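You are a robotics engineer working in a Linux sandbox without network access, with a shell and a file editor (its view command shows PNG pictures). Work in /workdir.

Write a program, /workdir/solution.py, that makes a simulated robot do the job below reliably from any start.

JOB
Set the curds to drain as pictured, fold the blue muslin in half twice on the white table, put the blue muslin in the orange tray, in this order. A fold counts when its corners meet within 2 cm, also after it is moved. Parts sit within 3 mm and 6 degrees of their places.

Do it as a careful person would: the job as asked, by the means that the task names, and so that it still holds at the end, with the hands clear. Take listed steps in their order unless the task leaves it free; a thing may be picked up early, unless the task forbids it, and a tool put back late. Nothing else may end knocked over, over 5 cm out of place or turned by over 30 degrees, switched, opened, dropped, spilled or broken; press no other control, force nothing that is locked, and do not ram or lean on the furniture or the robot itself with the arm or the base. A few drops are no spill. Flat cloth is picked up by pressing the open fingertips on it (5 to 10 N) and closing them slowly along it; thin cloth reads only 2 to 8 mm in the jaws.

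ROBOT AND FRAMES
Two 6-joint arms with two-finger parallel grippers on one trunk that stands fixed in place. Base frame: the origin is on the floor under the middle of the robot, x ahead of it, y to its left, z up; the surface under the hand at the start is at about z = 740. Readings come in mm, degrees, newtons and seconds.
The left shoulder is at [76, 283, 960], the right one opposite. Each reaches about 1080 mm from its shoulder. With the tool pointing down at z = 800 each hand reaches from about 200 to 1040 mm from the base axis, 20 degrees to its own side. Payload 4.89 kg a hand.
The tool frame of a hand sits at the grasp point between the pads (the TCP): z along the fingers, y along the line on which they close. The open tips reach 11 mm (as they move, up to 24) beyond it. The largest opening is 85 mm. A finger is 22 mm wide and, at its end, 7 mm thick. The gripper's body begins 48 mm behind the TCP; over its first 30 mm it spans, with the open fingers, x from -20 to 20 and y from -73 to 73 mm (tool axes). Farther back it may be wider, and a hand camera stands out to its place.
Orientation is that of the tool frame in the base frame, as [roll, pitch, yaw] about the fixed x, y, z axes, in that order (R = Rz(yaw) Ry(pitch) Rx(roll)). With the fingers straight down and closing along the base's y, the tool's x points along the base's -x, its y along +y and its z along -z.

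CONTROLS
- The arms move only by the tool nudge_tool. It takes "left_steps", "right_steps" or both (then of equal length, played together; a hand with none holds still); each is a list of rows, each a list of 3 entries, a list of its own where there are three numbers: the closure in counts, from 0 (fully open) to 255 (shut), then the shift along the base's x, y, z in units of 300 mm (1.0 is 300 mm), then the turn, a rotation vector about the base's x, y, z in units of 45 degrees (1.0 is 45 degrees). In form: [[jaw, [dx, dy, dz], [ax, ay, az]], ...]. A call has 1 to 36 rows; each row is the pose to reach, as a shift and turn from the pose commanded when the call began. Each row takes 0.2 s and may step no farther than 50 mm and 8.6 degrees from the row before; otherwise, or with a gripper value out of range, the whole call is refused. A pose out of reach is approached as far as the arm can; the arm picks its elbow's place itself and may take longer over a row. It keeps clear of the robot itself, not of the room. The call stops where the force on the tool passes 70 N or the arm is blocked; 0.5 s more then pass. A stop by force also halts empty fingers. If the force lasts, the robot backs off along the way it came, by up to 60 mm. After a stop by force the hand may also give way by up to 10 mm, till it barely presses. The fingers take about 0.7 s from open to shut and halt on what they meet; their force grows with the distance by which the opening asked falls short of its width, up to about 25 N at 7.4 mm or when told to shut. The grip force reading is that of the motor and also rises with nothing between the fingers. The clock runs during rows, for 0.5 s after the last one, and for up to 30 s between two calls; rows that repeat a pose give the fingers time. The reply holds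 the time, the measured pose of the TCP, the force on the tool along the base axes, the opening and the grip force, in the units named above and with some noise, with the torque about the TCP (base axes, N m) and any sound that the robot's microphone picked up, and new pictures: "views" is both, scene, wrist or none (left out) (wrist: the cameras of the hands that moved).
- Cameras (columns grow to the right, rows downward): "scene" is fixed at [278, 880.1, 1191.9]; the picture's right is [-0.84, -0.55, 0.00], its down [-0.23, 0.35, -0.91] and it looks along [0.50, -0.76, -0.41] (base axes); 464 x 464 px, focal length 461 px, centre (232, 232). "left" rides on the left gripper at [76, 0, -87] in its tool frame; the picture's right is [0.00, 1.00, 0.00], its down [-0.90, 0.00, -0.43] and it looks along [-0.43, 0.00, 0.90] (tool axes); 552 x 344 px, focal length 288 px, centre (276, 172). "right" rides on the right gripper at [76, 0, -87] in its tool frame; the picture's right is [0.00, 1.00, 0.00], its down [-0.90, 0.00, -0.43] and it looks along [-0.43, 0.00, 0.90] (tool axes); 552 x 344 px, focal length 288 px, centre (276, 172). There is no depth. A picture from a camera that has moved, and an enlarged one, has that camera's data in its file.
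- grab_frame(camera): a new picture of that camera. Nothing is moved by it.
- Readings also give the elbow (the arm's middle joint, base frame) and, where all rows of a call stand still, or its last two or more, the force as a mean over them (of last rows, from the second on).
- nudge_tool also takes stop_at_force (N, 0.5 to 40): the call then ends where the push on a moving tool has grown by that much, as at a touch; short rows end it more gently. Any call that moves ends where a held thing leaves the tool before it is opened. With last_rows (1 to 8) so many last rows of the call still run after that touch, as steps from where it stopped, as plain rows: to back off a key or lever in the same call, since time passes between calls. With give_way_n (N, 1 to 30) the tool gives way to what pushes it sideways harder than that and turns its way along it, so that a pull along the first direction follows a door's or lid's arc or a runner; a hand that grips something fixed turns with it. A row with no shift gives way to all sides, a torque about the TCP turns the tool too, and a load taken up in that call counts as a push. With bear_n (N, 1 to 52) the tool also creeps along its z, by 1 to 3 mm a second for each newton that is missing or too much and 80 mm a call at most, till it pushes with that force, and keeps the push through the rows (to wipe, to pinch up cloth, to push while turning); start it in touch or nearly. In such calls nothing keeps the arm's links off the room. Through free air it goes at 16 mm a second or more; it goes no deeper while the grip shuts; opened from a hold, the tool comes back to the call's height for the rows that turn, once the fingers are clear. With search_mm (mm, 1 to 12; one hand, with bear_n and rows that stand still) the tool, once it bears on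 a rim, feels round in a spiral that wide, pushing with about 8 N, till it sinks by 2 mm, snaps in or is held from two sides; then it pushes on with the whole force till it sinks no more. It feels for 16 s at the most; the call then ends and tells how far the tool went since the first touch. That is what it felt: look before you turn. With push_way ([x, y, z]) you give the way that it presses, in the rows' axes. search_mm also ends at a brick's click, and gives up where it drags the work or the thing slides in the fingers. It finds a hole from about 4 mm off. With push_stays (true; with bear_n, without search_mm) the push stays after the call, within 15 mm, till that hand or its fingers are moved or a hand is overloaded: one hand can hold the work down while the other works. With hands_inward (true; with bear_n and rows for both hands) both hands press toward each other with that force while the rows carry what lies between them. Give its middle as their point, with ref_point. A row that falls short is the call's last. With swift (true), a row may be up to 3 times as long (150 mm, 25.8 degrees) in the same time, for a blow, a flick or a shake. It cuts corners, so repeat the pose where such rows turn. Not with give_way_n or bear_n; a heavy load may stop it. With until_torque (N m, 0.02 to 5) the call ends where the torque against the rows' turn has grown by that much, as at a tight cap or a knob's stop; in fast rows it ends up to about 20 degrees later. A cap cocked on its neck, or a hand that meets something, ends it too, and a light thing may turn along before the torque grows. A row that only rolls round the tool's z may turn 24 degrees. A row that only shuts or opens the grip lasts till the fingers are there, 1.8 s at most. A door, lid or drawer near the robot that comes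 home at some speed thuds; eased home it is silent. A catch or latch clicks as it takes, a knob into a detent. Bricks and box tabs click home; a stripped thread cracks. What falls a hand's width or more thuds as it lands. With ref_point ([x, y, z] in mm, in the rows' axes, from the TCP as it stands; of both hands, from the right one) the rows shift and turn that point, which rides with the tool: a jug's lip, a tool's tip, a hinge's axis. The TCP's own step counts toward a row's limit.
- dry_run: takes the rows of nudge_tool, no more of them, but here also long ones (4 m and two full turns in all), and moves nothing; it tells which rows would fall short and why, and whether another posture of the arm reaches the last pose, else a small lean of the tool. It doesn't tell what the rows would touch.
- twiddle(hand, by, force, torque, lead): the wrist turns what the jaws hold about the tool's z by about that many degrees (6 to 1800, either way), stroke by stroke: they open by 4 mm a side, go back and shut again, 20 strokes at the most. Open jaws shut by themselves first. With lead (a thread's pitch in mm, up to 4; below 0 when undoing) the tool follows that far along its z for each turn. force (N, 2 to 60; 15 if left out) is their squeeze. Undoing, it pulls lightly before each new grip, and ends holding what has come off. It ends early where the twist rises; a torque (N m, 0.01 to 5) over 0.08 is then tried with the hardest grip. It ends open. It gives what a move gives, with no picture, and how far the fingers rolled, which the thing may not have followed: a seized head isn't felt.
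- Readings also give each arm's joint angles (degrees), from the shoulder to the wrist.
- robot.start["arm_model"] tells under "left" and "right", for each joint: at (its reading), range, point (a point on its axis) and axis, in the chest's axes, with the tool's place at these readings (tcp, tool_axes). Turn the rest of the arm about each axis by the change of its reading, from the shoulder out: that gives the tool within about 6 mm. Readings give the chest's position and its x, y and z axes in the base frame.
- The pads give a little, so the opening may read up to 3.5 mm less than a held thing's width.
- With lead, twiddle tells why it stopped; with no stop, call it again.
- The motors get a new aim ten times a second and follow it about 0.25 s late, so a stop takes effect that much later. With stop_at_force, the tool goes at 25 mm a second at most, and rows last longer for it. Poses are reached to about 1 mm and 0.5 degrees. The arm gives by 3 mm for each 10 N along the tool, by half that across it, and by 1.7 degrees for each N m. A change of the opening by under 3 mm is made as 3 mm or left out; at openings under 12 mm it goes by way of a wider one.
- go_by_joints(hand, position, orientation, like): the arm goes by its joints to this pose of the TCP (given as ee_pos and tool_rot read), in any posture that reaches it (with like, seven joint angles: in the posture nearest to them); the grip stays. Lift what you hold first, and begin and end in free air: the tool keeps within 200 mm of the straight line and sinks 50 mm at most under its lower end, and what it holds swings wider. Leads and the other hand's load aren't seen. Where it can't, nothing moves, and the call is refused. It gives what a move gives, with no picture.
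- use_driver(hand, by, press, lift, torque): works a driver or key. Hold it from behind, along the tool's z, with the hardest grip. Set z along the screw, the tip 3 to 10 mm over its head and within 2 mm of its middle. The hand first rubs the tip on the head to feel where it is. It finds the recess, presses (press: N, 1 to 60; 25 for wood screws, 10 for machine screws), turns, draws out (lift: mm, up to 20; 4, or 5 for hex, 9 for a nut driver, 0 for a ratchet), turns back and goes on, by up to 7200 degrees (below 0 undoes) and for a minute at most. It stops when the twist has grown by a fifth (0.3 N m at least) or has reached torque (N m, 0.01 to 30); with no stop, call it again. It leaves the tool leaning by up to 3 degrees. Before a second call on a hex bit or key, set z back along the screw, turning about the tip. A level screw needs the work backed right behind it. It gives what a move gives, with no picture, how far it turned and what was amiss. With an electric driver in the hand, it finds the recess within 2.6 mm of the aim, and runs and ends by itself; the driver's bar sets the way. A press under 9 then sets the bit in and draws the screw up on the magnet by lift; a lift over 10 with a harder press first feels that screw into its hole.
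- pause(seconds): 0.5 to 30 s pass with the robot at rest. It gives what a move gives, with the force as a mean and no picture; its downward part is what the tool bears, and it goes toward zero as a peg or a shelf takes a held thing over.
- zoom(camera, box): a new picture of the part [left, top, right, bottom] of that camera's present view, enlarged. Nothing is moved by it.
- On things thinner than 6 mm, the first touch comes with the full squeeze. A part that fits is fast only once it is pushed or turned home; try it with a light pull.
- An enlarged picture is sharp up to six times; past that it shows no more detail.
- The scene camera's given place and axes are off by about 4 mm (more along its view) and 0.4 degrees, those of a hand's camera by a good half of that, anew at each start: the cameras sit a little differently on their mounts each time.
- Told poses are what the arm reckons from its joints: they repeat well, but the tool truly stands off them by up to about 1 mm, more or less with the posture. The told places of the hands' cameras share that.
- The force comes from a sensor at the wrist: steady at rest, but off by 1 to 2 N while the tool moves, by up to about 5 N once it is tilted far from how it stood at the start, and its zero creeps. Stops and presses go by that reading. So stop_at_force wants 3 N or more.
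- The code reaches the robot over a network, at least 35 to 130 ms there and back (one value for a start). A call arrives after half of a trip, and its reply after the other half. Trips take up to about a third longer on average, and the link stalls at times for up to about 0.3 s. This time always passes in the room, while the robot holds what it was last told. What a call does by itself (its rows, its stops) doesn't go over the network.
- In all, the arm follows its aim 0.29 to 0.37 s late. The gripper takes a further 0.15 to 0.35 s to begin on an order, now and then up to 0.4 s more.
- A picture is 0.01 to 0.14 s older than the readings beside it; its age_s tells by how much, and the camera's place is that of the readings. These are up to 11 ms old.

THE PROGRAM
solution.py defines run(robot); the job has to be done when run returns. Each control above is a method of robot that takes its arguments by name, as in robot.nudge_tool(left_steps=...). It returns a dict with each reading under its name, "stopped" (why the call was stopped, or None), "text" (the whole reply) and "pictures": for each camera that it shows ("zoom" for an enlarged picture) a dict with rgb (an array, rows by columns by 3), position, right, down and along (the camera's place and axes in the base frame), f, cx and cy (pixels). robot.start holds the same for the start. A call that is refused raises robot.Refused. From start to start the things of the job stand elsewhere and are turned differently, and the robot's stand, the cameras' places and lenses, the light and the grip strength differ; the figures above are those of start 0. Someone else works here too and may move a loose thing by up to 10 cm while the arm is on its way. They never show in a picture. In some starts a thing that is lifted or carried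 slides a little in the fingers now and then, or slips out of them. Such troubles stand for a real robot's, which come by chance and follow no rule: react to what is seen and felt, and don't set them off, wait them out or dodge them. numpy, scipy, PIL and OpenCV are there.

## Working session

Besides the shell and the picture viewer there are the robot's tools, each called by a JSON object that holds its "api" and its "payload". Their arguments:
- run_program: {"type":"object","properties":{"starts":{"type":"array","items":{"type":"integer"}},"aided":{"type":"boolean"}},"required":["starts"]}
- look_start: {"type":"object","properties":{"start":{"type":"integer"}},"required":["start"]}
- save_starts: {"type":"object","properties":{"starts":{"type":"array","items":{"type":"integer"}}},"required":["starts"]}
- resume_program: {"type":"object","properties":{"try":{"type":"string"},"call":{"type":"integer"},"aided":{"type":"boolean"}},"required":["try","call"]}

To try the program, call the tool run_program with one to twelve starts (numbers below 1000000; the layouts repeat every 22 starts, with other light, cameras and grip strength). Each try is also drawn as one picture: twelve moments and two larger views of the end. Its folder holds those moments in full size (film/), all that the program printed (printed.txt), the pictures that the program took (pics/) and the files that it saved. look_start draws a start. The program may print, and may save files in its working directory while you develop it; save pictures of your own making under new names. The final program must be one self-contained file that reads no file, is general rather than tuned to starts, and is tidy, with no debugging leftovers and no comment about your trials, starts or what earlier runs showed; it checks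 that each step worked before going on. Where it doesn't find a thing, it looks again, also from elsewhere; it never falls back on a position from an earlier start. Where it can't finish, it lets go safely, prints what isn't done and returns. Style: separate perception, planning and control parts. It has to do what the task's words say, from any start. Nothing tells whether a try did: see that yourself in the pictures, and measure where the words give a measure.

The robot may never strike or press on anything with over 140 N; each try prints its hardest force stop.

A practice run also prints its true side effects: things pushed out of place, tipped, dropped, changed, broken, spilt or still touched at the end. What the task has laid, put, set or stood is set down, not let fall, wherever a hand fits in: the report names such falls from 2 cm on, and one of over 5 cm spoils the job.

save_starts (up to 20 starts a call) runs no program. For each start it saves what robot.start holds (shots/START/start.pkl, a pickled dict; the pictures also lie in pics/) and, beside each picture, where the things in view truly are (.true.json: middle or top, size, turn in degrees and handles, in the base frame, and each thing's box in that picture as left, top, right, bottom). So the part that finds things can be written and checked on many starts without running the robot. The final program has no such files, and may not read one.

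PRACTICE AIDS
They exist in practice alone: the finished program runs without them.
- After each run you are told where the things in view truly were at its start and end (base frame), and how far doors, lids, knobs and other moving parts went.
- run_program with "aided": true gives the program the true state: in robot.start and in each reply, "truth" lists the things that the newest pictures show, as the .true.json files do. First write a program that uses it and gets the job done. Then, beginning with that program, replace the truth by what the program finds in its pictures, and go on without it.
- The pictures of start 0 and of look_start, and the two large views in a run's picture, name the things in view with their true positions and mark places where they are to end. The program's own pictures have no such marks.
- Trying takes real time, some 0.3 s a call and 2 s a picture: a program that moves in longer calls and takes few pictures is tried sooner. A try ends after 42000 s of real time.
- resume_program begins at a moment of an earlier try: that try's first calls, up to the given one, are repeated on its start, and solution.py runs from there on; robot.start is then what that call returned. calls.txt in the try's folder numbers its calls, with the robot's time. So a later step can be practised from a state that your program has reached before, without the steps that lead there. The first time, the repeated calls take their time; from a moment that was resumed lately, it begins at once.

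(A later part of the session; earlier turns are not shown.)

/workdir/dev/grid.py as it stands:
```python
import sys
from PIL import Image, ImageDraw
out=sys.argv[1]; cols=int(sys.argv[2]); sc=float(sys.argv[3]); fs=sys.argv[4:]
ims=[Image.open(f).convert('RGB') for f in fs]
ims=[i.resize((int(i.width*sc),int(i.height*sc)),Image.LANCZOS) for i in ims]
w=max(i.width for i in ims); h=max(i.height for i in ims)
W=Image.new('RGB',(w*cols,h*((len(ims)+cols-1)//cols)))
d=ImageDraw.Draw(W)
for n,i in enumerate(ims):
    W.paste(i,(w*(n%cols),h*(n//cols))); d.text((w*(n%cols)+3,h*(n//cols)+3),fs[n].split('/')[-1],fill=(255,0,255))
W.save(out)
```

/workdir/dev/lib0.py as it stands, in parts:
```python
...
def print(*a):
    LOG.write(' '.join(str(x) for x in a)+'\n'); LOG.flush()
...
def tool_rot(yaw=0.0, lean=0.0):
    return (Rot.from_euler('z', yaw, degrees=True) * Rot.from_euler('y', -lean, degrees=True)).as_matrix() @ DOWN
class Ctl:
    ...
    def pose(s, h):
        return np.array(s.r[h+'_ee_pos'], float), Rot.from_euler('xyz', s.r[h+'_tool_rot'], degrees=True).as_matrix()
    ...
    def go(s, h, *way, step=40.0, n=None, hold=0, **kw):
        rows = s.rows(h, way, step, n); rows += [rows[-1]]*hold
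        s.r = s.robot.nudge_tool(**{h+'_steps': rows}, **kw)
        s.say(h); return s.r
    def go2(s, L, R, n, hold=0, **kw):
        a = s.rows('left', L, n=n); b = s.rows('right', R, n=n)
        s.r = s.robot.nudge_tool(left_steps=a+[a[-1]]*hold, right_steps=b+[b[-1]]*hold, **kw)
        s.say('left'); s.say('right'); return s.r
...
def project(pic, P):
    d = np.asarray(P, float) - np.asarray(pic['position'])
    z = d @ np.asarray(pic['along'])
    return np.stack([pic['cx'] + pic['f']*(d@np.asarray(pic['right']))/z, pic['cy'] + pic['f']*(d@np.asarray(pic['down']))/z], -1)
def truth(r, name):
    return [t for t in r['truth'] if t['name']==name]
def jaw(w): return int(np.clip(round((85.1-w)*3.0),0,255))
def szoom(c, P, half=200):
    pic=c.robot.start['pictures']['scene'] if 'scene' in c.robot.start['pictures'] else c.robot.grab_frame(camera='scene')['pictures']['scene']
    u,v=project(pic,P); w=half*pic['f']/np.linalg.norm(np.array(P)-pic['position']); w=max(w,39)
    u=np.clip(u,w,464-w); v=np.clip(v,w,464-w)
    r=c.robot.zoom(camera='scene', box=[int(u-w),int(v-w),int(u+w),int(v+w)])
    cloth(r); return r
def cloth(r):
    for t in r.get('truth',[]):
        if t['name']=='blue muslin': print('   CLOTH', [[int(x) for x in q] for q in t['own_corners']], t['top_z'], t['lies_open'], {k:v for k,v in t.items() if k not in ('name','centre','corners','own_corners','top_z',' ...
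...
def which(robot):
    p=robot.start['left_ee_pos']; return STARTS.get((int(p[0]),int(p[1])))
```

```bash
cd /workdir; ds=$(ls -d runs/* | tail -3); fs=""; for d in $ds; do echo $d; grep -E "CLOTH|stopped" $d/log.txt;  fs="$fs $(ls $d/pics/*zoom.png) $(ls $d/pics/*right.png | tail -2) $(ls $d/pics/*right.png | tail -1)"; done; python3 dev/grid.py dev/g.png 6 0.55 $fs
```

```text
runs/007_start1
   CLOTH [[689, 37, 1030], [686, -264, 1031], [689, -268, 758], [676, 32, 761]] 1045.0 0.07 {}
   CLOTH [[848, 38, 891], [845, -264, 890], [698, -267, 741], [698, 33, 741]] 905.0 0.54 {}
   CLOTH [[728, 37, 745], [726, -264, 745], [697, -268, 741], [701, 34, 741]] 759.0 0.53 {}
   CLOTH [[714, 35, 743], [709, -263, 744], [697, -268, 741], [701, 34, 741]] 757.0 0.53 {}
   CLOTH [[714, 19, 743], [715, -276, 745], [717, -281, 741], [701, 18, 741]] 758.0 0.5 {}
   CLOTH [[704, -86, 743], [727, -355, 827], [731, -358, 822], [691, -88, 741]] 844.0 0.43 {}
   CLOTH [[704, -86, 742], [733, -277, 865], [747, -279, 855], [691, -88, 741]] 877.0 0.31 {}
   CLOTH [[693, -85, 742], [716, -161, 766], [722, -164, 747], [691, -88, 741]] 772.0 0.27 {}
   CLOTH [[687, -86, 741], [701, -83, 749], [704, -86, 749], [691, -88, 741]] 769.0 0.27 {}
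runs/007_start2
   CLOTH [[566, 37, 797], [565, -265, 797], [816, -268, 741], [813, 34, 742]] 812.0 0.9 {}
   CLOTH [[768, 37, 766], [766, -265, 766], [816, -268, 741], [812, 34, 742]] 781.0 0.52 {}
   CLOTH [[767, 37, 743], [765, -262, 746], [816, -268, 741], [812, 34, 742]] 760.0 0.52 {}
   CLOTH [[767, 37, 743], [765, -262, 746], [816, -268, 741], [812, 34, 742]] 760.0 0.52 {}
   CLOTH [[766, 22, 743], [771, -277, 753], [793, -281, 741], [812, 19, 742]] 763.0 0.47 {}
   CLOTH [[805, -76, 755], [767, -352, 824], [784, -377, 741], [809, -77, 740]] 842.0 0.45 {}
   CLOTH [[818, -80, 753], [743, -284, 838], [702, -274, 741], [809, -78, 741]] 876.0 0.33 {}
   CLOTH [[819, -80, 752], [737, -162, 787], [721, -249, 742], [809, -78, 741]] 787.0 0.27 {}
   CLOTH [[821, -80, 750], [729, -104, 771], [724, -217, 754], [809, -77, 741]] 774.0 0.25 {}
runs/007_start4
   CLOTH [[566, 37, 798], [557, -255, 789], [816, -269, 741], [814, 33, 742]] 811.0 0.9 {}
   CLOTH [[777, 37, 751], [767, -256, 743], [822, -262, 741], [816, 27, 742]] 764.0 0.51 {}
   CLOTH [[769, 36, 743], [762, -255, 743], [821, -264, 741], [815, 30, 742]] 758.0 0.52 {}
   CLOTH [[816, 34, 753], [807, -247, 761], [829, -265, 741], [825, 31, 741]] 761.0 0.52 {}
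   CLOTH [[819, 19, 755], [799, -258, 768], [814, -282, 741], [823, 18, 741]] 773.0 0.48 {}
   CLOTH [[823, -91, 755], [804, -322, 849], [797, -360, 808], [827, -93, 741]] 856.0 0.41 {}
   CLOTH [[823, -93, 755], [811, -267, 872], [799, -281, 828], [827, -95, 741]] 887.0 0.3 {}
   CLOTH [[840, -97, 744], [806, -156, 777], [806, -182, 745], [827, -94, 741]] 783.0 0.24 {}
   CLOTH [[841, -73, 744], [806, -128, 771], [811, -146, 745], [829, -69, 741]] 779.0 0.24 {}
```

View /workdir/dev/g.png

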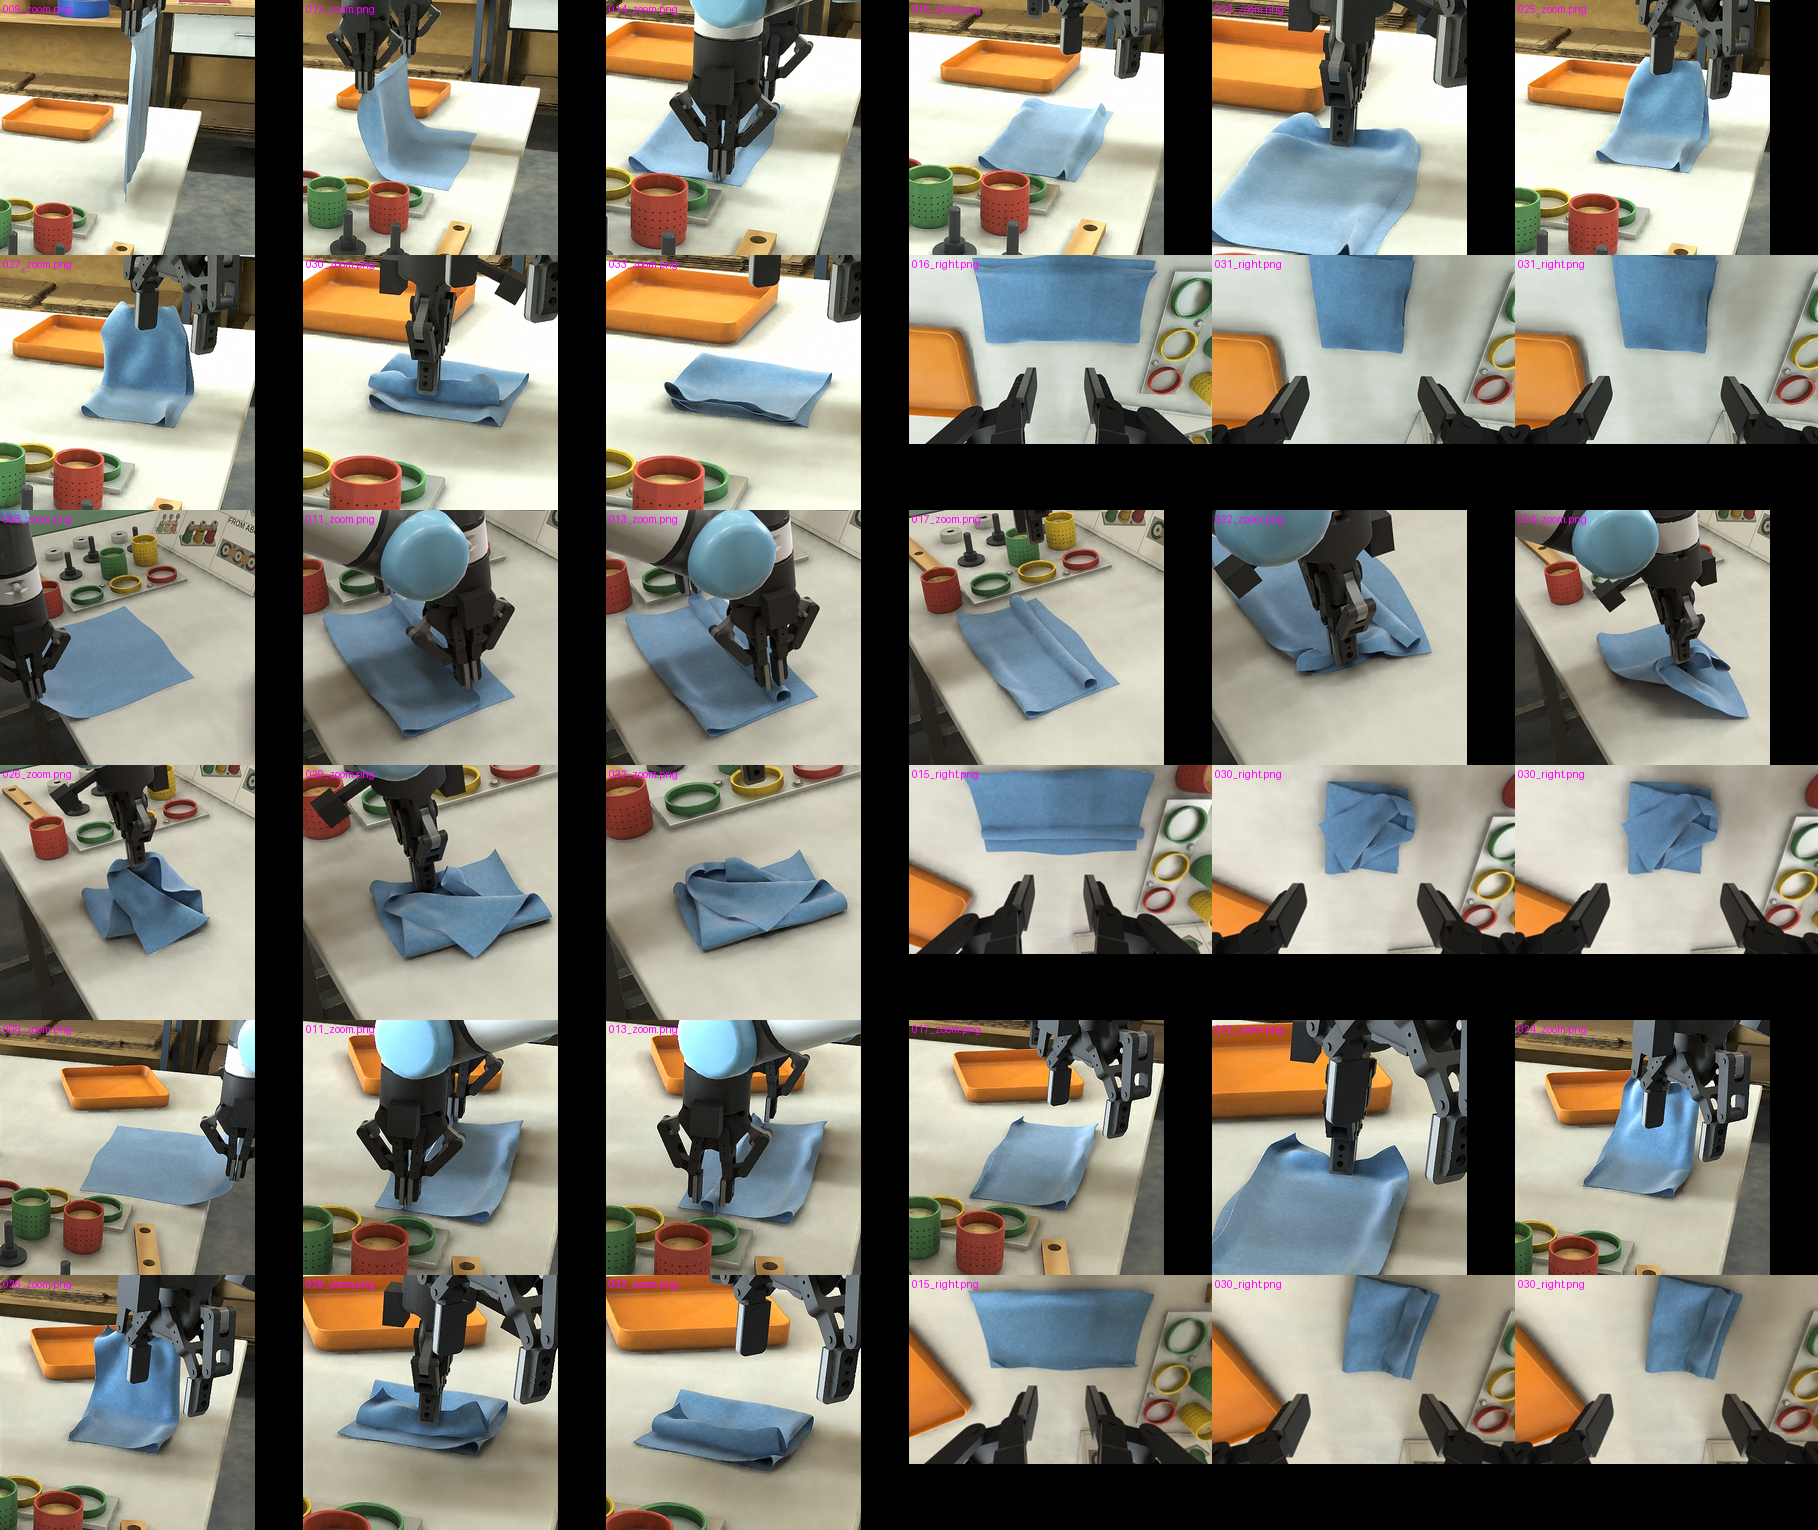

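```bash
cd /workdir; cat > dev/e5.py <<'EOF'
def corners(r): return np.array(truth(r,'blue muslin')[0]['own_corners'])
def tip(n,deg):
    return Rot.from_rotvec(np.cross([0,0,1.],n)*deg,degrees=True).as_matrix()
def run(robot):
    c = Ctl(robot); V=which(robot)
    tilt,hrel,W2,W3={1:(0,14,40,36),2:(2.5,4,40,44),4:(2.5,14,46,44),10:(4,22,46,36)}[V]
    W,gap=34,2
    L=np.array([682-gap+W/2,38-16,763.]); R=np.array([680-gap+W/2,-265+16,763.])
    T=tip([-1,0,0],tilt)
    RL=T@tool_rot(90,0); RR=T@tool_rot(-90,0); L[0]-=23*RL[0,2]; R[0]-=23*RR[0,2]
    up=lambda h:np.array([0,0,h])
    c.go2([(L+up(170),RL,jaw(W))],[(R+up(170),RR,jaw(W))],n=[14])
    c.go2([(L+up(10),RL),(L+up(4),RL)],[(R+up(10),RR),(R+up(4),RR)],n=[5,2],hold=1)
    c.go2([(None,None)],[(None,None)],n=[5],bear_n=7)
    c.go2([(None,None,255)],[(None,None,255)],n=[10],hold=1,bear_n=7)
    pl,pr=c.pose('left')[0],c.pose('right')[0]
    RL=tool_rot(90,0); RR=tool_rot(-90,0)
    mv=lambda ds,n,j=None,**kw:c.go2([(pl+d,RL,j) for d in ds],[(pr+d,RR,j) for d in ds],n=n,**kw)
    cloth(mv([[-5,0,30]],[2],views='wrist'))
    mv([[-30,0,170],[-30,0,290]],[5,5],hold=2)
    r=mv([[-10,0,262],[40,0,215],[90,0,175],[120,0,150]],[2,3,3,2],views='wrist'); cloth(r)
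    C=corners(r); near=(C[2,0]+C[3,0])/2
    end=near+24+hrel/2-pl[0]; mid=near+150-pl[0]
    mv([[mid,0,120],[mid-45,0,100],[end+20,0,40],[end,0,hrel]],[2,2,3,2])
    mv([[end,0,hrel]],[2],jaw(45))
    c.go2([(pl+[end,0,50],RL),([600,300,980],tool_rot(45,0),0)],[(pr+[end,0,50],RR),([near+70,-120,950],tool_rot(0,0),jaw(W2))],n=[2,13],views='wrist')
    r=szoom(c,[near+70,-120,760],170)
    C=corners(r)
    x=C[:,0].mean()+70; y0=(C[1,1]+C[2,1])/2; W=W2
    R0=tool_rot(0,0); Rt=tip([0,-1,0],tilt*1.5)@R0
    P=np.array([x,y0-2+W/2-23*Rt[1,2],764.])
    c.go('right',(P+up(60),Rt),(P+up(5),Rt),n=[5,3],hold=1)
    c.go('right',(None,None),n=[5],bear_n=7)
    c.go('right',(None,None,255),n=[12],hold=1,bear_n=7)
    P=c.pose('right')[0]
    cloth(c.go('right',(P+[0,0,30],R0),n=[2],views='wrist'))
    c.go('right',(P+[0,20,170],R0),(P+[0,20,288],R0),n=[5,5],hold=2)
    szoom(c,[x,-230,880],200)
    r=c.go('right',*[(P+d,R0) for d in ([0,40,260],[0,90,213],[0,140,173],[0,170,148])],n=[2,3,3,2],views='wrist'); cloth(r)
    C=corners(r); y1=(C[0,1]+C[3,1])/2
    end=y1+26+hrel/2-P[1]; mid=y1+150-P[1]
    c.go('right',*[(P+d,R0) for d in ([0,mid,120],[0,mid-45,100],[0,end+20,42],[0,end,hrel+3])],n=[2,2,3,2])
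    c.go('right',(None,None,jaw(52)),n=[2])
    c.go('right',(P+[0,end,60],R0),([x+20,y1+70,920],R0,jaw(W3)),n=[2,5],views='wrist')
    r=szoom(c,[x,y1+70,760],120)
    pic=c.r['pictures']['right']; im=pic['rgb'].astype(int)
    ys=np.arange(y1+70,y1+200,1.0); uv=project(pic,np.stack([ys*0+x,ys,ys*0+752],-1)).astype(int)
    px=im[uv[:,1],uv[:,0]]; blue=px[:,2]>px[:,0]*1.3; ye=ys[blue].max(); print('crease',ye)
    P=np.array([x,ye+3-W3/2,766.])
    c.go('right',(P+up(50),R0),(P+up(14),R0),n=[4,3],hold=1)
    c.go('right',(P,R0),n=[5],stop_at_force=3)
    c.go('right',(None,None),n=[5],bear_n=7)
    c.go('right',(None,None,255),n=[12],hold=1,bear_n=7)
    szoom(c,P,100)
    P=c.pose('right')[0]
    c.go('right',(P+[0,-5,30],R0),(P+[0,-50,110],R0),(P+[0,-80,150],R0),(P+[0,-80,190],R0),n=[2,4,2,2],views='wrist')
    r=szoom(c,P+[0,-80,90],140)
    t=[q for q in robot.start['truth'] if q['name']=='cloth tray'][0]
    a=t['yaw']+90; n=-np.array([math.cos(math.radians(a)),math.sin(math.radians(a)),0]); Tc=np.array([*t['top'][:2],744+25.])
    Ry=tool_rot(90+a,0); Rl=tip(n,15)@Ry
    c.go('right',(Tc-n*62+up(190),Rl),n=[20],hold=2)
    c.go('right',(Tc-n*62+up(140),Rl),(Tc-n*30+up(100),Ry),(Tc+n*20+up(50),Ry),(Tc+n*55+up(10),Ry),n=[3,3,3,3])
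    szoom(c,Tc,140)
    c.go('right',(None,None,jaw(30)),n=[2])
    c.go('right',(Tc+n*55+up(60),Ry),(Tc+[-30,0,200],R0,0),n=[3,18],views='wrist')
    szoom(c,Tc,140)
EOF
cat dev/lib0.py dev/e5.py > solution.py
```

```text
(no output)
```

{"api": "run_program", "payload": {"starts": [1,2,4,10], "aided": true}}

```text
start 1: the program ran to its end; ended at 80 s after 35 calls; force stops 0; side effects: none; picture: runs/008_start1/film.png
truly, at the start (base frame, mm): green curd mould middle [849.0, 198.0, 770.0], turned -85.0 degrees; stemmed follower middle [720.0, 286.0, 770.0], turned -89.0 degrees; ring weight middle [759.0, 383.0, 750.0], turned -80.0 degrees; yellow curd mould middle [942.0, 202.0, 770.0], turned -111.0 degrees; stemmed follower middle [790.0, 273.0, 770.0], turned -89.0 degrees; ring weight middle [845.0, 362.0, 750.0], turned -90.0 degrees; red curd mould middle [758.0, 185.0, 770.0], turned -64.0 degrees; stemmed follower middle [916.0, 291.0, 770.0], turned -80.0 degrees; ring weight middle [954.0, 367.0, 750.0], turned -109.0 degrees; pressing bar middle [657.0, 266.0, 746.0], turned -92.0 degrees; blue muslin middle [836.0, -121.0, 740.0], its own corners [[681.0, 38.0, 741.0], [678.0, -265.0, 741.0], [982.0, -273.0, 741.0], [984.0, 29.0, 742.0]], 100% lying open; white table top [950.0, -70.0, 740.0], turned -90.0 degrees; cloth tray top [919.0, -432.0, 744.0], turned -94.0 degrees
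truly, at the end (base frame, mm): green curd mould middle [849.0, 198.0, 770.0], turned -85.0 degrees; stemmed follower middle [720.0, 286.0, 770.0], turned -89.0 degrees; ring weight middle [759.0, 383.0, 750.0], turned -80.0 degrees; yellow curd mould middle [942.0, 202.0, 770.0], turned -111.0 degrees; stemmed follower middle [790.0, 273.0, 770.0], turned -89.0 degrees; ring weight middle [845.0, 362.0, 750.0], turned -90.0 degrees; red curd mould middle [758.0, 185.0, 770.0], turned -64.0 degrees; stemmed follower middle [916.0, 291.0, 770.0], turned -80.0 degrees; ring weight middle [954.0, 367.0, 750.0], turned -109.0 degrees; pressing bar middle [657.0, 266.0, 746.0], turned -92.0 degrees; blue muslin middle [924.0, -417.0, 758.0], its own corners [[949.0, -451.0, 744.0], [982.0, -487.0, 767.0], [1014.0, -333.0, 756.0], [870.0, -337.0, 752.0]], 26% lying open; white table top [950.0, -70.0, 740.0], turned -90.0 degrees; cloth tray top [919.0, -432.0, 744.0], turned -94.0 degrees; orange tray middle [919.0, -432.0, 755.0], turned -94.0 degrees

start 2: the program crashed; ended at 47 s after 19 calls; force stops 0; side effects: none; picture: runs/008_start2/film.png
truly, at the start (base frame, mm): green curd mould middle [851.0, 185.0, 770.0], turned -101.0 degrees; stemmed follower middle [767.0, 240.0, 770.0], turned -111.0 degrees; ring weight middle [766.0, 361.0, 750.0], turned -80.0 degrees; yellow curd mould middle [939.0, 213.0, 770.0], turned -82.0 degrees; stemmed follower middle [842.0, 299.0, 770.0], turned -86.0 degrees; ring weight middle [844.0, 393.0, 750.0], turned -66.0 degrees; red curd mould middle [676.0, 99.0, 770.0], turned -75.0 degrees; stemmed follower middle [952.0, 295.0, 770.0], turned -97.0 degrees; ring weight middle [936.0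, 370.0, 750.0], turned -78.0 degrees; pressing bar middle [689.0, 309.0, 746.0], turned -84.0 degrees; blue muslin middle [836.0, -121.0, 740.0], its own corners [[681.0, 38.0, 741.0], [678.0, -265.0, 741.0], [982.0, -273.0, 741.0], [984.0, 29.0, 742.0]], 100% lying open; white table top [950.0, -70.0, 740.0], turned -90.0 degrees; cloth tray top [947.0, -468.0, 744.0], turned -124.0 degrees
truly, at the end (base frame, mm): green curd mould middle [851.0, 185.0, 770.0], turned -101.0 degrees; stemmed follower middle [767.0, 240.0, 770.0], turned -111.0 degrees; ring weight middle [766.0, 361.0, 750.0], turned -80.0 degrees; yellow curd mould middle [939.0, 213.0, 770.0], turned -82.0 degrees; stemmed follower middle [842.0, 299.0, 770.0], turned -86.0 degrees; ring weight middle [844.0, 393.0, 750.0], turned -66.0 degrees; red curd mould middle [676.0, 99.0, 770.0], turned -75.0 degrees; stemmed follower middle [952.0, 295.0, 770.0], turned -97.0 degrees; ring weight middle [936.0, 370.0, 750.0], turned -78.0 degrees; pressing bar middle [689.0, 309.0, 746.0], turned -84.0 degrees; blue muslin middle [737.0, -113.0, 742.0], its own corners [[680.0, 39.0, 744.0], [676.0, -255.0, 742.0], [668.0, -262.0, 741.0], [670.0, 37.0, 741.0]], 50% lying open; white table top [950.0, -70.0, 740.0], turned -90.0 degrees; cloth tray top [947.0, -468.0, 744.0], turned -124.0 degrees; leaflet middle [1119.0, 135.0, 873.0], turned -83.0 degrees
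Traceback (most recent call last):
  File "solution.py", line 103, in run
    c.go('right',*[(P+d,R0) for d in ([0,mid,120],[0,mid-45,100],[0,end+20,42],[0,end,hrel+3])],n=[2,2,3,2])
    ~~~~^^^^^^^^^^^^^^^^^^^^^^^^^^^^^^^^^^^^^^^^^^^^^^^^^^^^^^^^^^^^^^^^^^^^^^^^^^^^^^^^^^^^^^^^^^^^^^^^^^^^
  File "solution.py", line 31, in go
    s.r = s.robot.nudge_tool(**{h+'_steps': rows}, **kw)
          ~~~~~~~~~~~~~~~~~~^^^^^^^^^^^^^^^^^^^^^^^^^^^^
Refused: row 1 steps farther than a row can; nothing moved

start 4: the program crashed; ended at 54 s after 19 calls; force stops 0; side effects: none; picture: runs/008_start4/film.png
truly, at the start (base frame, mm): green curd mould middle [850.0, 182.0, 770.0], turned -93.0 degrees; stemmed follower middle [752.0, 331.0, 770.0], turned -62.0 degrees; ring weight middle [841.0, 433.0, 750.0], turned -109.0 degrees; yellow curd mould middle [941.0, 187.0, 770.0], turned -105.0 degrees; stemmed follower middle [855.0, 262.0, 770.0], turned -91.0 degrees; ring weight middle [864.0, 361.0, 750.0], turned -74.0 degrees; red curd mould middle [765.0, 194.0, 770.0], turned -88.0 degrees; stemmed follower middle [945.0, 280.0, 770.0], turned -70.0 degrees; ring weight middle [970.0, 400.0, 750.0], turned -108.0 degrees; pressing bar middle [661.0, 228.0, 746.0], turned -76.0 degrees; blue muslin middle [836.0, -121.0, 740.0], its own corners [[681.0, 38.0, 741.0], [678.0, -265.0, 741.0], [982.0, -273.0, 741.0], [984.0, 30.0, 742.0]], 100% lying open; white table top [950.0, -70.0, 740.0], turned -90.0 degrees; cloth tray top [872.0, -462.0, 744.0], turned -65.0 degrees
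truly, at the end (base frame, mm): green curd mould middle [850.0, 182.0, 770.0], turned -93.0 degrees; stemmed follower middle [752.0, 331.0, 770.0], turned -62.0 degrees; ring weight middle [841.0, 433.0, 750.0], turned -109.0 degrees; yellow curd mould middle [941.0, 187.0, 770.0], turned -105.0 degrees; stemmed follower middle [855.0, 262.0, 770.0], turned -91.0 degrees; ring weight middle [864.0, 361.0, 750.0], turned -74.0 degrees; red curd mould middle [765.0, 194.0, 770.0], turned -88.0 degrees; stemmed follower middle [945.0, 280.0, 770.0], turned -70.0 degrees; ring weight middle [970.0, 400.0, 750.0], turned -108.0 degrees; pressing bar middle [661.0, 228.0, 746.0], turned -76.0 degrees; blue muslin middle [746.0, -109.0, 742.0], its own corners [[685.0, 44.0, 743.0], [681.0, -252.0, 742.0], [675.0, -257.0, 741.0], [679.0, 43.0, 741.0]], 51% lying open; white table top [950.0, -70.0, 740.0], turned -90.0 degrees; cloth tray top [872.0, -462.0, 744.0], turned -65.0 degrees; leaflet middle [1101.0, 139.0, 873.0], turned -91.0 degrees; orange tray middle [872.0, -462.0, 755.0], turned -65.0 degrees
Traceback (most recent call last):
  File "solution.py", line 103, in run
    c.go('right',*[(P+d,R0) for d in ([0,mid,120],[0,mid-45,100],[0,end+20,42],[0,end,hrel+3])],n=[2,2,3,2])
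    ~~~~^^^^^^^^^^^^^^^^^^^^^^^^^^^^^^^^^^^^^^^^^^^^^^^^^^^^^^^^^^^^^^^^^^^^^^^^^^^^^^^^^^^^^^^^^^^^^^^^^^^^
  File "solution.py", line 31, in go
    s.r = s.robot.nudge_tool(**{h+'_steps': rows}, **kw)
          ~~~~~~~~~~~~~~~~~~^^^^^^^^^^^^^^^^^^^^^^^^^^^^
Refused: row 1 steps farther than a row can; nothing moved

start 10: the program crashed; ended at 19 s after 8 calls; force stops 0; side effects: none; picture: runs/008_start10/film.png
truly, at the start (base frame, mm): green curd mould middle [854.0, 186.0, 770.0], turned -90.0 degrees; stemmed follower middle [781.0, 291.0, 770.0], turned -109.0 degrees; ring weight middle [848.0, 442.0, 750.0], turned -80.0 degrees; yellow curd mould middle [950.0, 187.0, 770.0], turned -105.0 degrees; stemmed follower middle [861.0, 289.0, 770.0], turned -99.0 degrees; ring weight middle [783.0, 366.0, 750.0], turned -81.0 degrees; red curd mould middle [755.0, 205.0, 770.0], turned -89.0 degrees; stemmed follower middle [955.0, 281.0, 770.0], turned -83.0 degrees; ring weight middle [957.0, 375.0, 750.0], turned -82.0 degrees; pressing bar middle [634.0, 242.0, 746.0], turned -91.0 degrees; blue muslin middle [836.0, -121.0, 740.0], its own corners [[681.0, 38.0, 741.0], [678.0, -265.0, 741.0], [982.0, -273.0, 741.0], [984.0, 29.0, 742.0]], 100% lying open; white table top [950.0, -70.0, 740.0], turned -90.0 degrees; cloth tray top [800.0, -442.0, 744.0], turned -120.0 degrees
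truly, at the end (base frame, mm): green curd mould middle [854.0, 186.0, 770.0], turned -90.0 degrees; stemmed follower middle [781.0, 291.0, 770.0], turned -109.0 degrees; ring weight middle [848.0, 442.0, 750.0], turned -80.0 degrees; yellow curd mould middle [950.0, 187.0, 770.0], turned -105.0 degrees; stemmed follower middle [861.0, 289.0, 770.0], turned -99.0 degrees; ring weight middle [783.0, 366.0, 750.0], turned -81.0 degrees; red curd mould middle [755.0, 205.0, 770.0], turned -89.0 degrees; stemmed follower middle [955.0, 281.0, 770.0], turned -83.0 degrees; ring weight middle [957.0, 375.0, 750.0], turned -82.0 degrees; pressing bar middle [634.0, 242.0, 746.0], turned -91.0 degrees; blue muslin middle [838.0, -121.0, 740.0], its own corners [[688.0, 38.0, 741.0], [683.0, -263.0, 741.0], [982.0, -273.0, 741.0], [984.0, 29.0, 742.0]], 100% lying open; white table top [950.0, -70.0, 740.0], turned -90.0 degrees; cloth tray top [800.0, -442.0, 744.0], turned -120.0 degrees; orange tray middle [800.0, -442.0, 755.0], turned -120.0 degrees; leaflet middle [1106.0, 179.0, 873.0], turned -89.0 degrees
Traceback (most recent call last):
  File "solution.py", line 85, in run
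    mv([[mid,0,120],[mid-45,0,100],[end+20,0,40],[end,0,hrel]],[2,2,3,2])
    ~~^^^^^^^^^^^^^^^^^^^^^^^^^^^^^^^^^^^^^^^^^^^^^^^^^^^^^^^^^^^^^^^^^^^
  File "solution.py", line 79, in <lambda>
    mv=lambda ds,n,j=None,**kw:c.go2([(pl+d,RL,j) for d in ds],[(pr+d,RR,j) for d in ds],n=n,**kw)
                               ~~~~~^^^^^^^^^^^^^^^^^^^^^^^^^^^^^^^^^^^^^^^^^^^^^^^^^^^^^^^^^^^^^^
  File "solution.py", line 35, in go2
    s.r = s.robot.nudge_tool(left_steps=a+[a[-1]]*hold, right_steps=b+[b[-1]]*hold, **kw)
          ~~~~~~~~~~~~~~~~~~^^^^^^^^^^^^^^^^^^^^^^^^^^^^^^^^^^^^^^^^^^^^^^^^^^^^^^^^^^^^^
Refused: row 1 steps farther than a row can; nothing moved
```

```bash
cd /workdir; ds=$(ls -d runs/* | tail -4); fs=""; for d in $ds; do echo $d; grep -E "CLOTH|stopped|crease" $d/log.txt | cut -c1-130;  fs="$fs $(ls $d/pics/*zoom.png)"; done; python3 dev/grid.py dev/g.png 7 0.55 $fs
```

```text
runs/008_start1
   CLOTH [[692, 38, 766], [690, -264, 767], [957, -270, 741], [955, 33, 742]] 782.0 0.95 {}
   CLOTH [[818, 37, 890], [817, -264, 890], [672, -267, 741], [677, 34, 741]] 904.0 0.53 {}
   CLOTH [[685, 36, 742], [680, -261, 744], [672, -267, 741], [677, 34, 741]] 758.0 0.53 {}
36.8 right [749.2, -246.4, 765.4] [179.9, -0.1, -179.8] F [0.1, -0.2, 1.4] w 3.5 5.8 stopped in row 11 (right hand): the held 
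   CLOTH [[681, 18, 742], [696, -275, 773], [703, -277, 776], [674, 15, 741]] 792.0 0.48 {}
   CLOTH [[666, -238, 768], [718, -272, 1034], [733, -261, 1027], [689, -242, 760]] 1047.0 0.08 {}
   CLOTH [[663, -212, 756], [716, -120, 891], [732, -110, 886], [686, -224, 747]] 907.0 0.25 {}
   CLOTH [[665, -214, 756], [693, -214, 751], [706, -216, 745], [687, -226, 745]] 773.0 0.26 {}
crease -76.0
   CLOTH [[665, -204, 755], [695, -201, 747], [705, -205, 748], [682, -216, 747]] 772.0 0.24 {}
   CLOTH [[701, -132, 777], [712, -173, 809], [781, -137, 743], [775, -157, 742]] 946.0 0.13 {}
   CLOTH [[949, -450, 744], [976, -486, 771], [1012, -333, 756], [870, -337, 751]] 790.0 0.25 {}
   CLOTH [[949, -451, 744], [982, -487, 767], [1014, -333, 756], [870, -337, 752]] 789.0 0.26 {}
runs/008_start10
12.1 left [695.7, 22.2, 764.8] [-175.8, -0.1, -89.9] F [-0.4, -0.6, 1.9] w 0.0 23.4 stopped in row 11 (left hand): the held  
12.1 right [693.8, -248.9, 764.9] [176.0, 0.2, 90.1] F [0.5, -0.1, 2.1] w 0.0 23.6 stopped in row 11 (left hand): the held  
   CLOTH [[688, 38, 741], [683, -263, 741], [982, -273, 741], [984, 29, 742]] 742.0 1.0 {}
   CLOTH [[688, 38, 741], [683, -263, 741], [982, -273, 741], [984, 29, 742]] 742.0 1.0 {}
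runs/008_start2
   CLOTH [[690, 37, 767], [690, -264, 768], [956, -269, 741], [953, 34, 742]] 782.0 0.95 {}
   CLOTH [[817, 36, 892], [815, -264, 890], [668, -268, 741], [668, 33, 741]] 905.0 0.55 {}
   CLOTH [[680, 36, 745], [675, -261, 744], [667, -269, 741], [670, 34, 741]] 758.0 0.51 {}
   CLOTH [[680, 39, 744], [676, -255, 742], [668, -262, 741], [670, 37, 741]] 758.0 0.5 {}
   CLOTH [[680, 39, 744], [676, -255, 742], [668, -262, 741], [670, 37, 741]] 758.0 0.5 {}
   CLOTH [[680, 39, 744], [676, -255, 742], [668, -262, 741], [670, 37, 741]] 758.0 0.5 {}
runs/008_start4
   CLOTH [[691, 37, 767], [689, -264, 767], [955, -271, 741], [955, 32, 742]] 782.0 0.95 {}
   CLOTH [[818, 37, 891], [815, -264, 892], [672, -266, 741], [679, 35, 741]] 906.0 0.52 {}
   CLOTH [[685, 36, 743], [679, -261, 742], [672, -266, 741], [679, 35, 741]] 758.0 0.52 {}
   CLOTH [[685, 44, 743], [681, -252, 742], [675, -257, 741], [679, 43, 741]] 758.0 0.51 {}
   CLOTH [[685, 44, 743], [681, -252, 742], [675, -257, 741], [679, 43, 741]] 758.0 0.51 {}
   CLOTH [[685, 44, 743], [681, -252, 742], [675, -257, 741], [679, 43, 741]] 758.0 0.51 {}ls: cannot access 'runs/008_start10/pics/*zoom.png': No such file or directory
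```

View /workdir/dev/g.png

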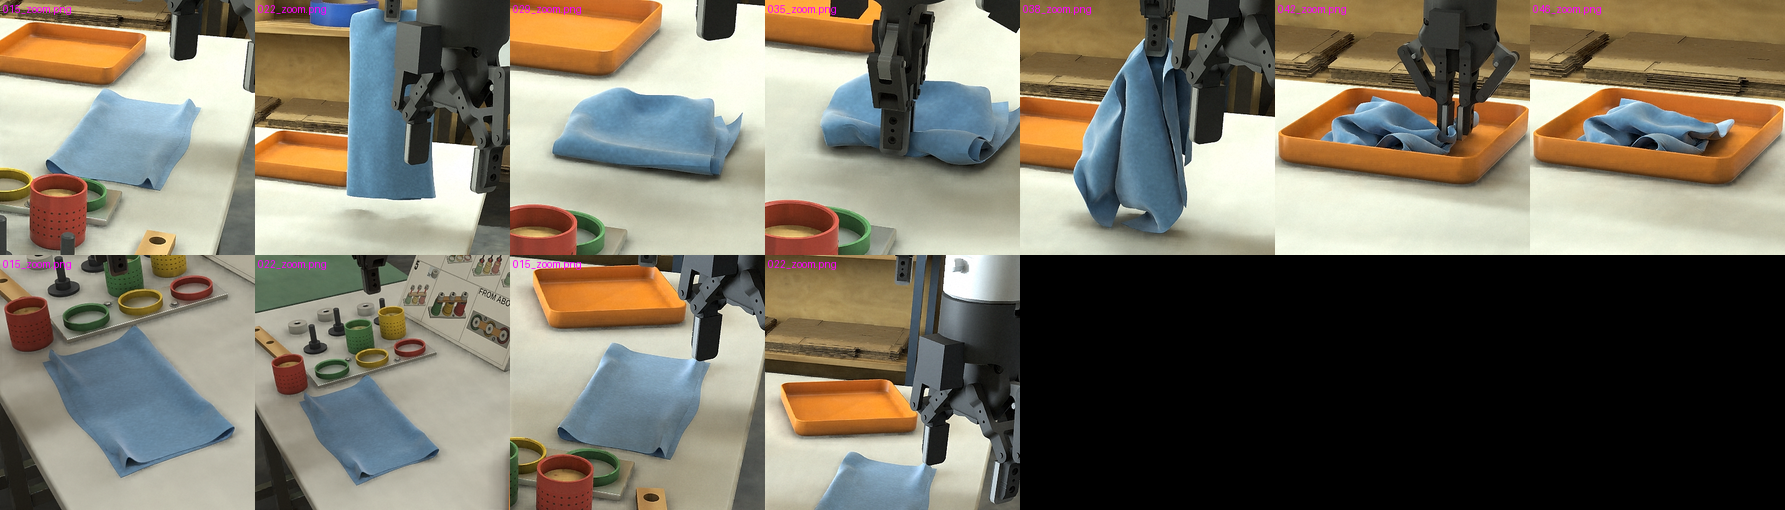

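```bash
cd /workdir; d=runs/008_start1; grep -v CLOTH $d/log.txt | cut -c1-110 | tail -22 | head -17; ls $d/pics/*right.png | xargs -n1 basename | tr '\n' ' '; python3 dev/grid.py dev/g.png 3 0.9 $(ls $d/pics/*right.png | sed -n '2p;3p;5p;6p;7p;8p') $d/pics/035_zoom.png runs/007_start1/pics/033_zoom.png runs/007_start1/pics/031_right.png; tail -3 runs/007_start1/calls.txt
```

```text
23.8 right [704.1, -248.0, 779.1] [179.8, 0.3, 90.3] F [-0.6, 0.0, -0.2] w 45.2 0.1  
28.2 left [599.7, 300.2, 980.2] [179.7, 0.3, -134.8] F [-0.1, 0.4, -0.6] w 84.7 0.0  
28.2 right [744.9, -120.5, 949.5] [-179.7, -0.1, 179.7] F [-0.5, -0.1, 0.1] w 39.1 0.1  
30.9 right [748.2, -246.0, 769.3] [179.9, 0.1, -179.8] F [-0.2, 0.5, 0.7] w 39.1 0.0  
32.6 right [748.7, -245.9, 763.3] [179.7, 0.1, -179.8] F [-2.2, -0.2, 9.0] w 39.7 1.3  
36.8 right [749.2, -246.4, 765.4] [179.9, -0.1, -179.8] F [0.1, -0.2, 1.4] w 3.5 5.8 stopped in row 11 (right 
38.0 right [748.9, -246.3, 795.1] [179.9, 0.0, -179.8] F [0.5, -0.1, -0.9] w 2.9 28.6  
41.1 right [749.2, -226.8, 1053.3] [179.9, 0.1, 179.7] F [-0.2, 0.5, -1.0] w 2.9 29.2  
44.1 right [749.1, -75.4, 913.5] [-179.9, 0.0, -179.9] F [-0.1, -0.1, -0.2] w 2.9 29.0  
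46.6 right [749.4, -185.4, 781.9] [-179.9, 0.0, -179.9] F [0.2, 1.0, -0.1] w 2.9 29.0  
49.0 right [749.3, -185.4, 782.1] [-179.9, 0.0, -179.9] F [0.1, 0.6, 0.1] w 51.9 0.1  
51.1 right [768.4, -147.9, 919.7] [-179.7, -0.1, -179.9] F [0.0, -0.4, -0.9] w 36.5 0.0  
crease -76.0
53.6 right [748.3, -90.9, 780.6] [179.7, 0.1, 179.6] F [-0.3, -0.1, -0.2] w 36.5 0.0  
55.3 right [748.7, -91.8, 766.1] [-179.8, 0.2, -179.9] F [0.2, 0.1, 0.0] w 36.5 0.1  
57.1 right [749.5, -91.4, 764.0] [-179.6, 0.2, -179.9] F [-1.0, 0.7, 6.2] w 36.5 0.7  
61.5 right [749.3, -91.3, 765.9] [-179.6, -0.1, -179.9] F [0.6, 0.8, 5.1] w 9.9 28.3  
000_right.png 007_right.png 009_right.png 013_right.png 020_right.png 023_right.png 027_right.png 036_right.png 045_right.png 24 50.7 s zoom
25 55.6 s nudge_tool
26 55.7 s zoom
```

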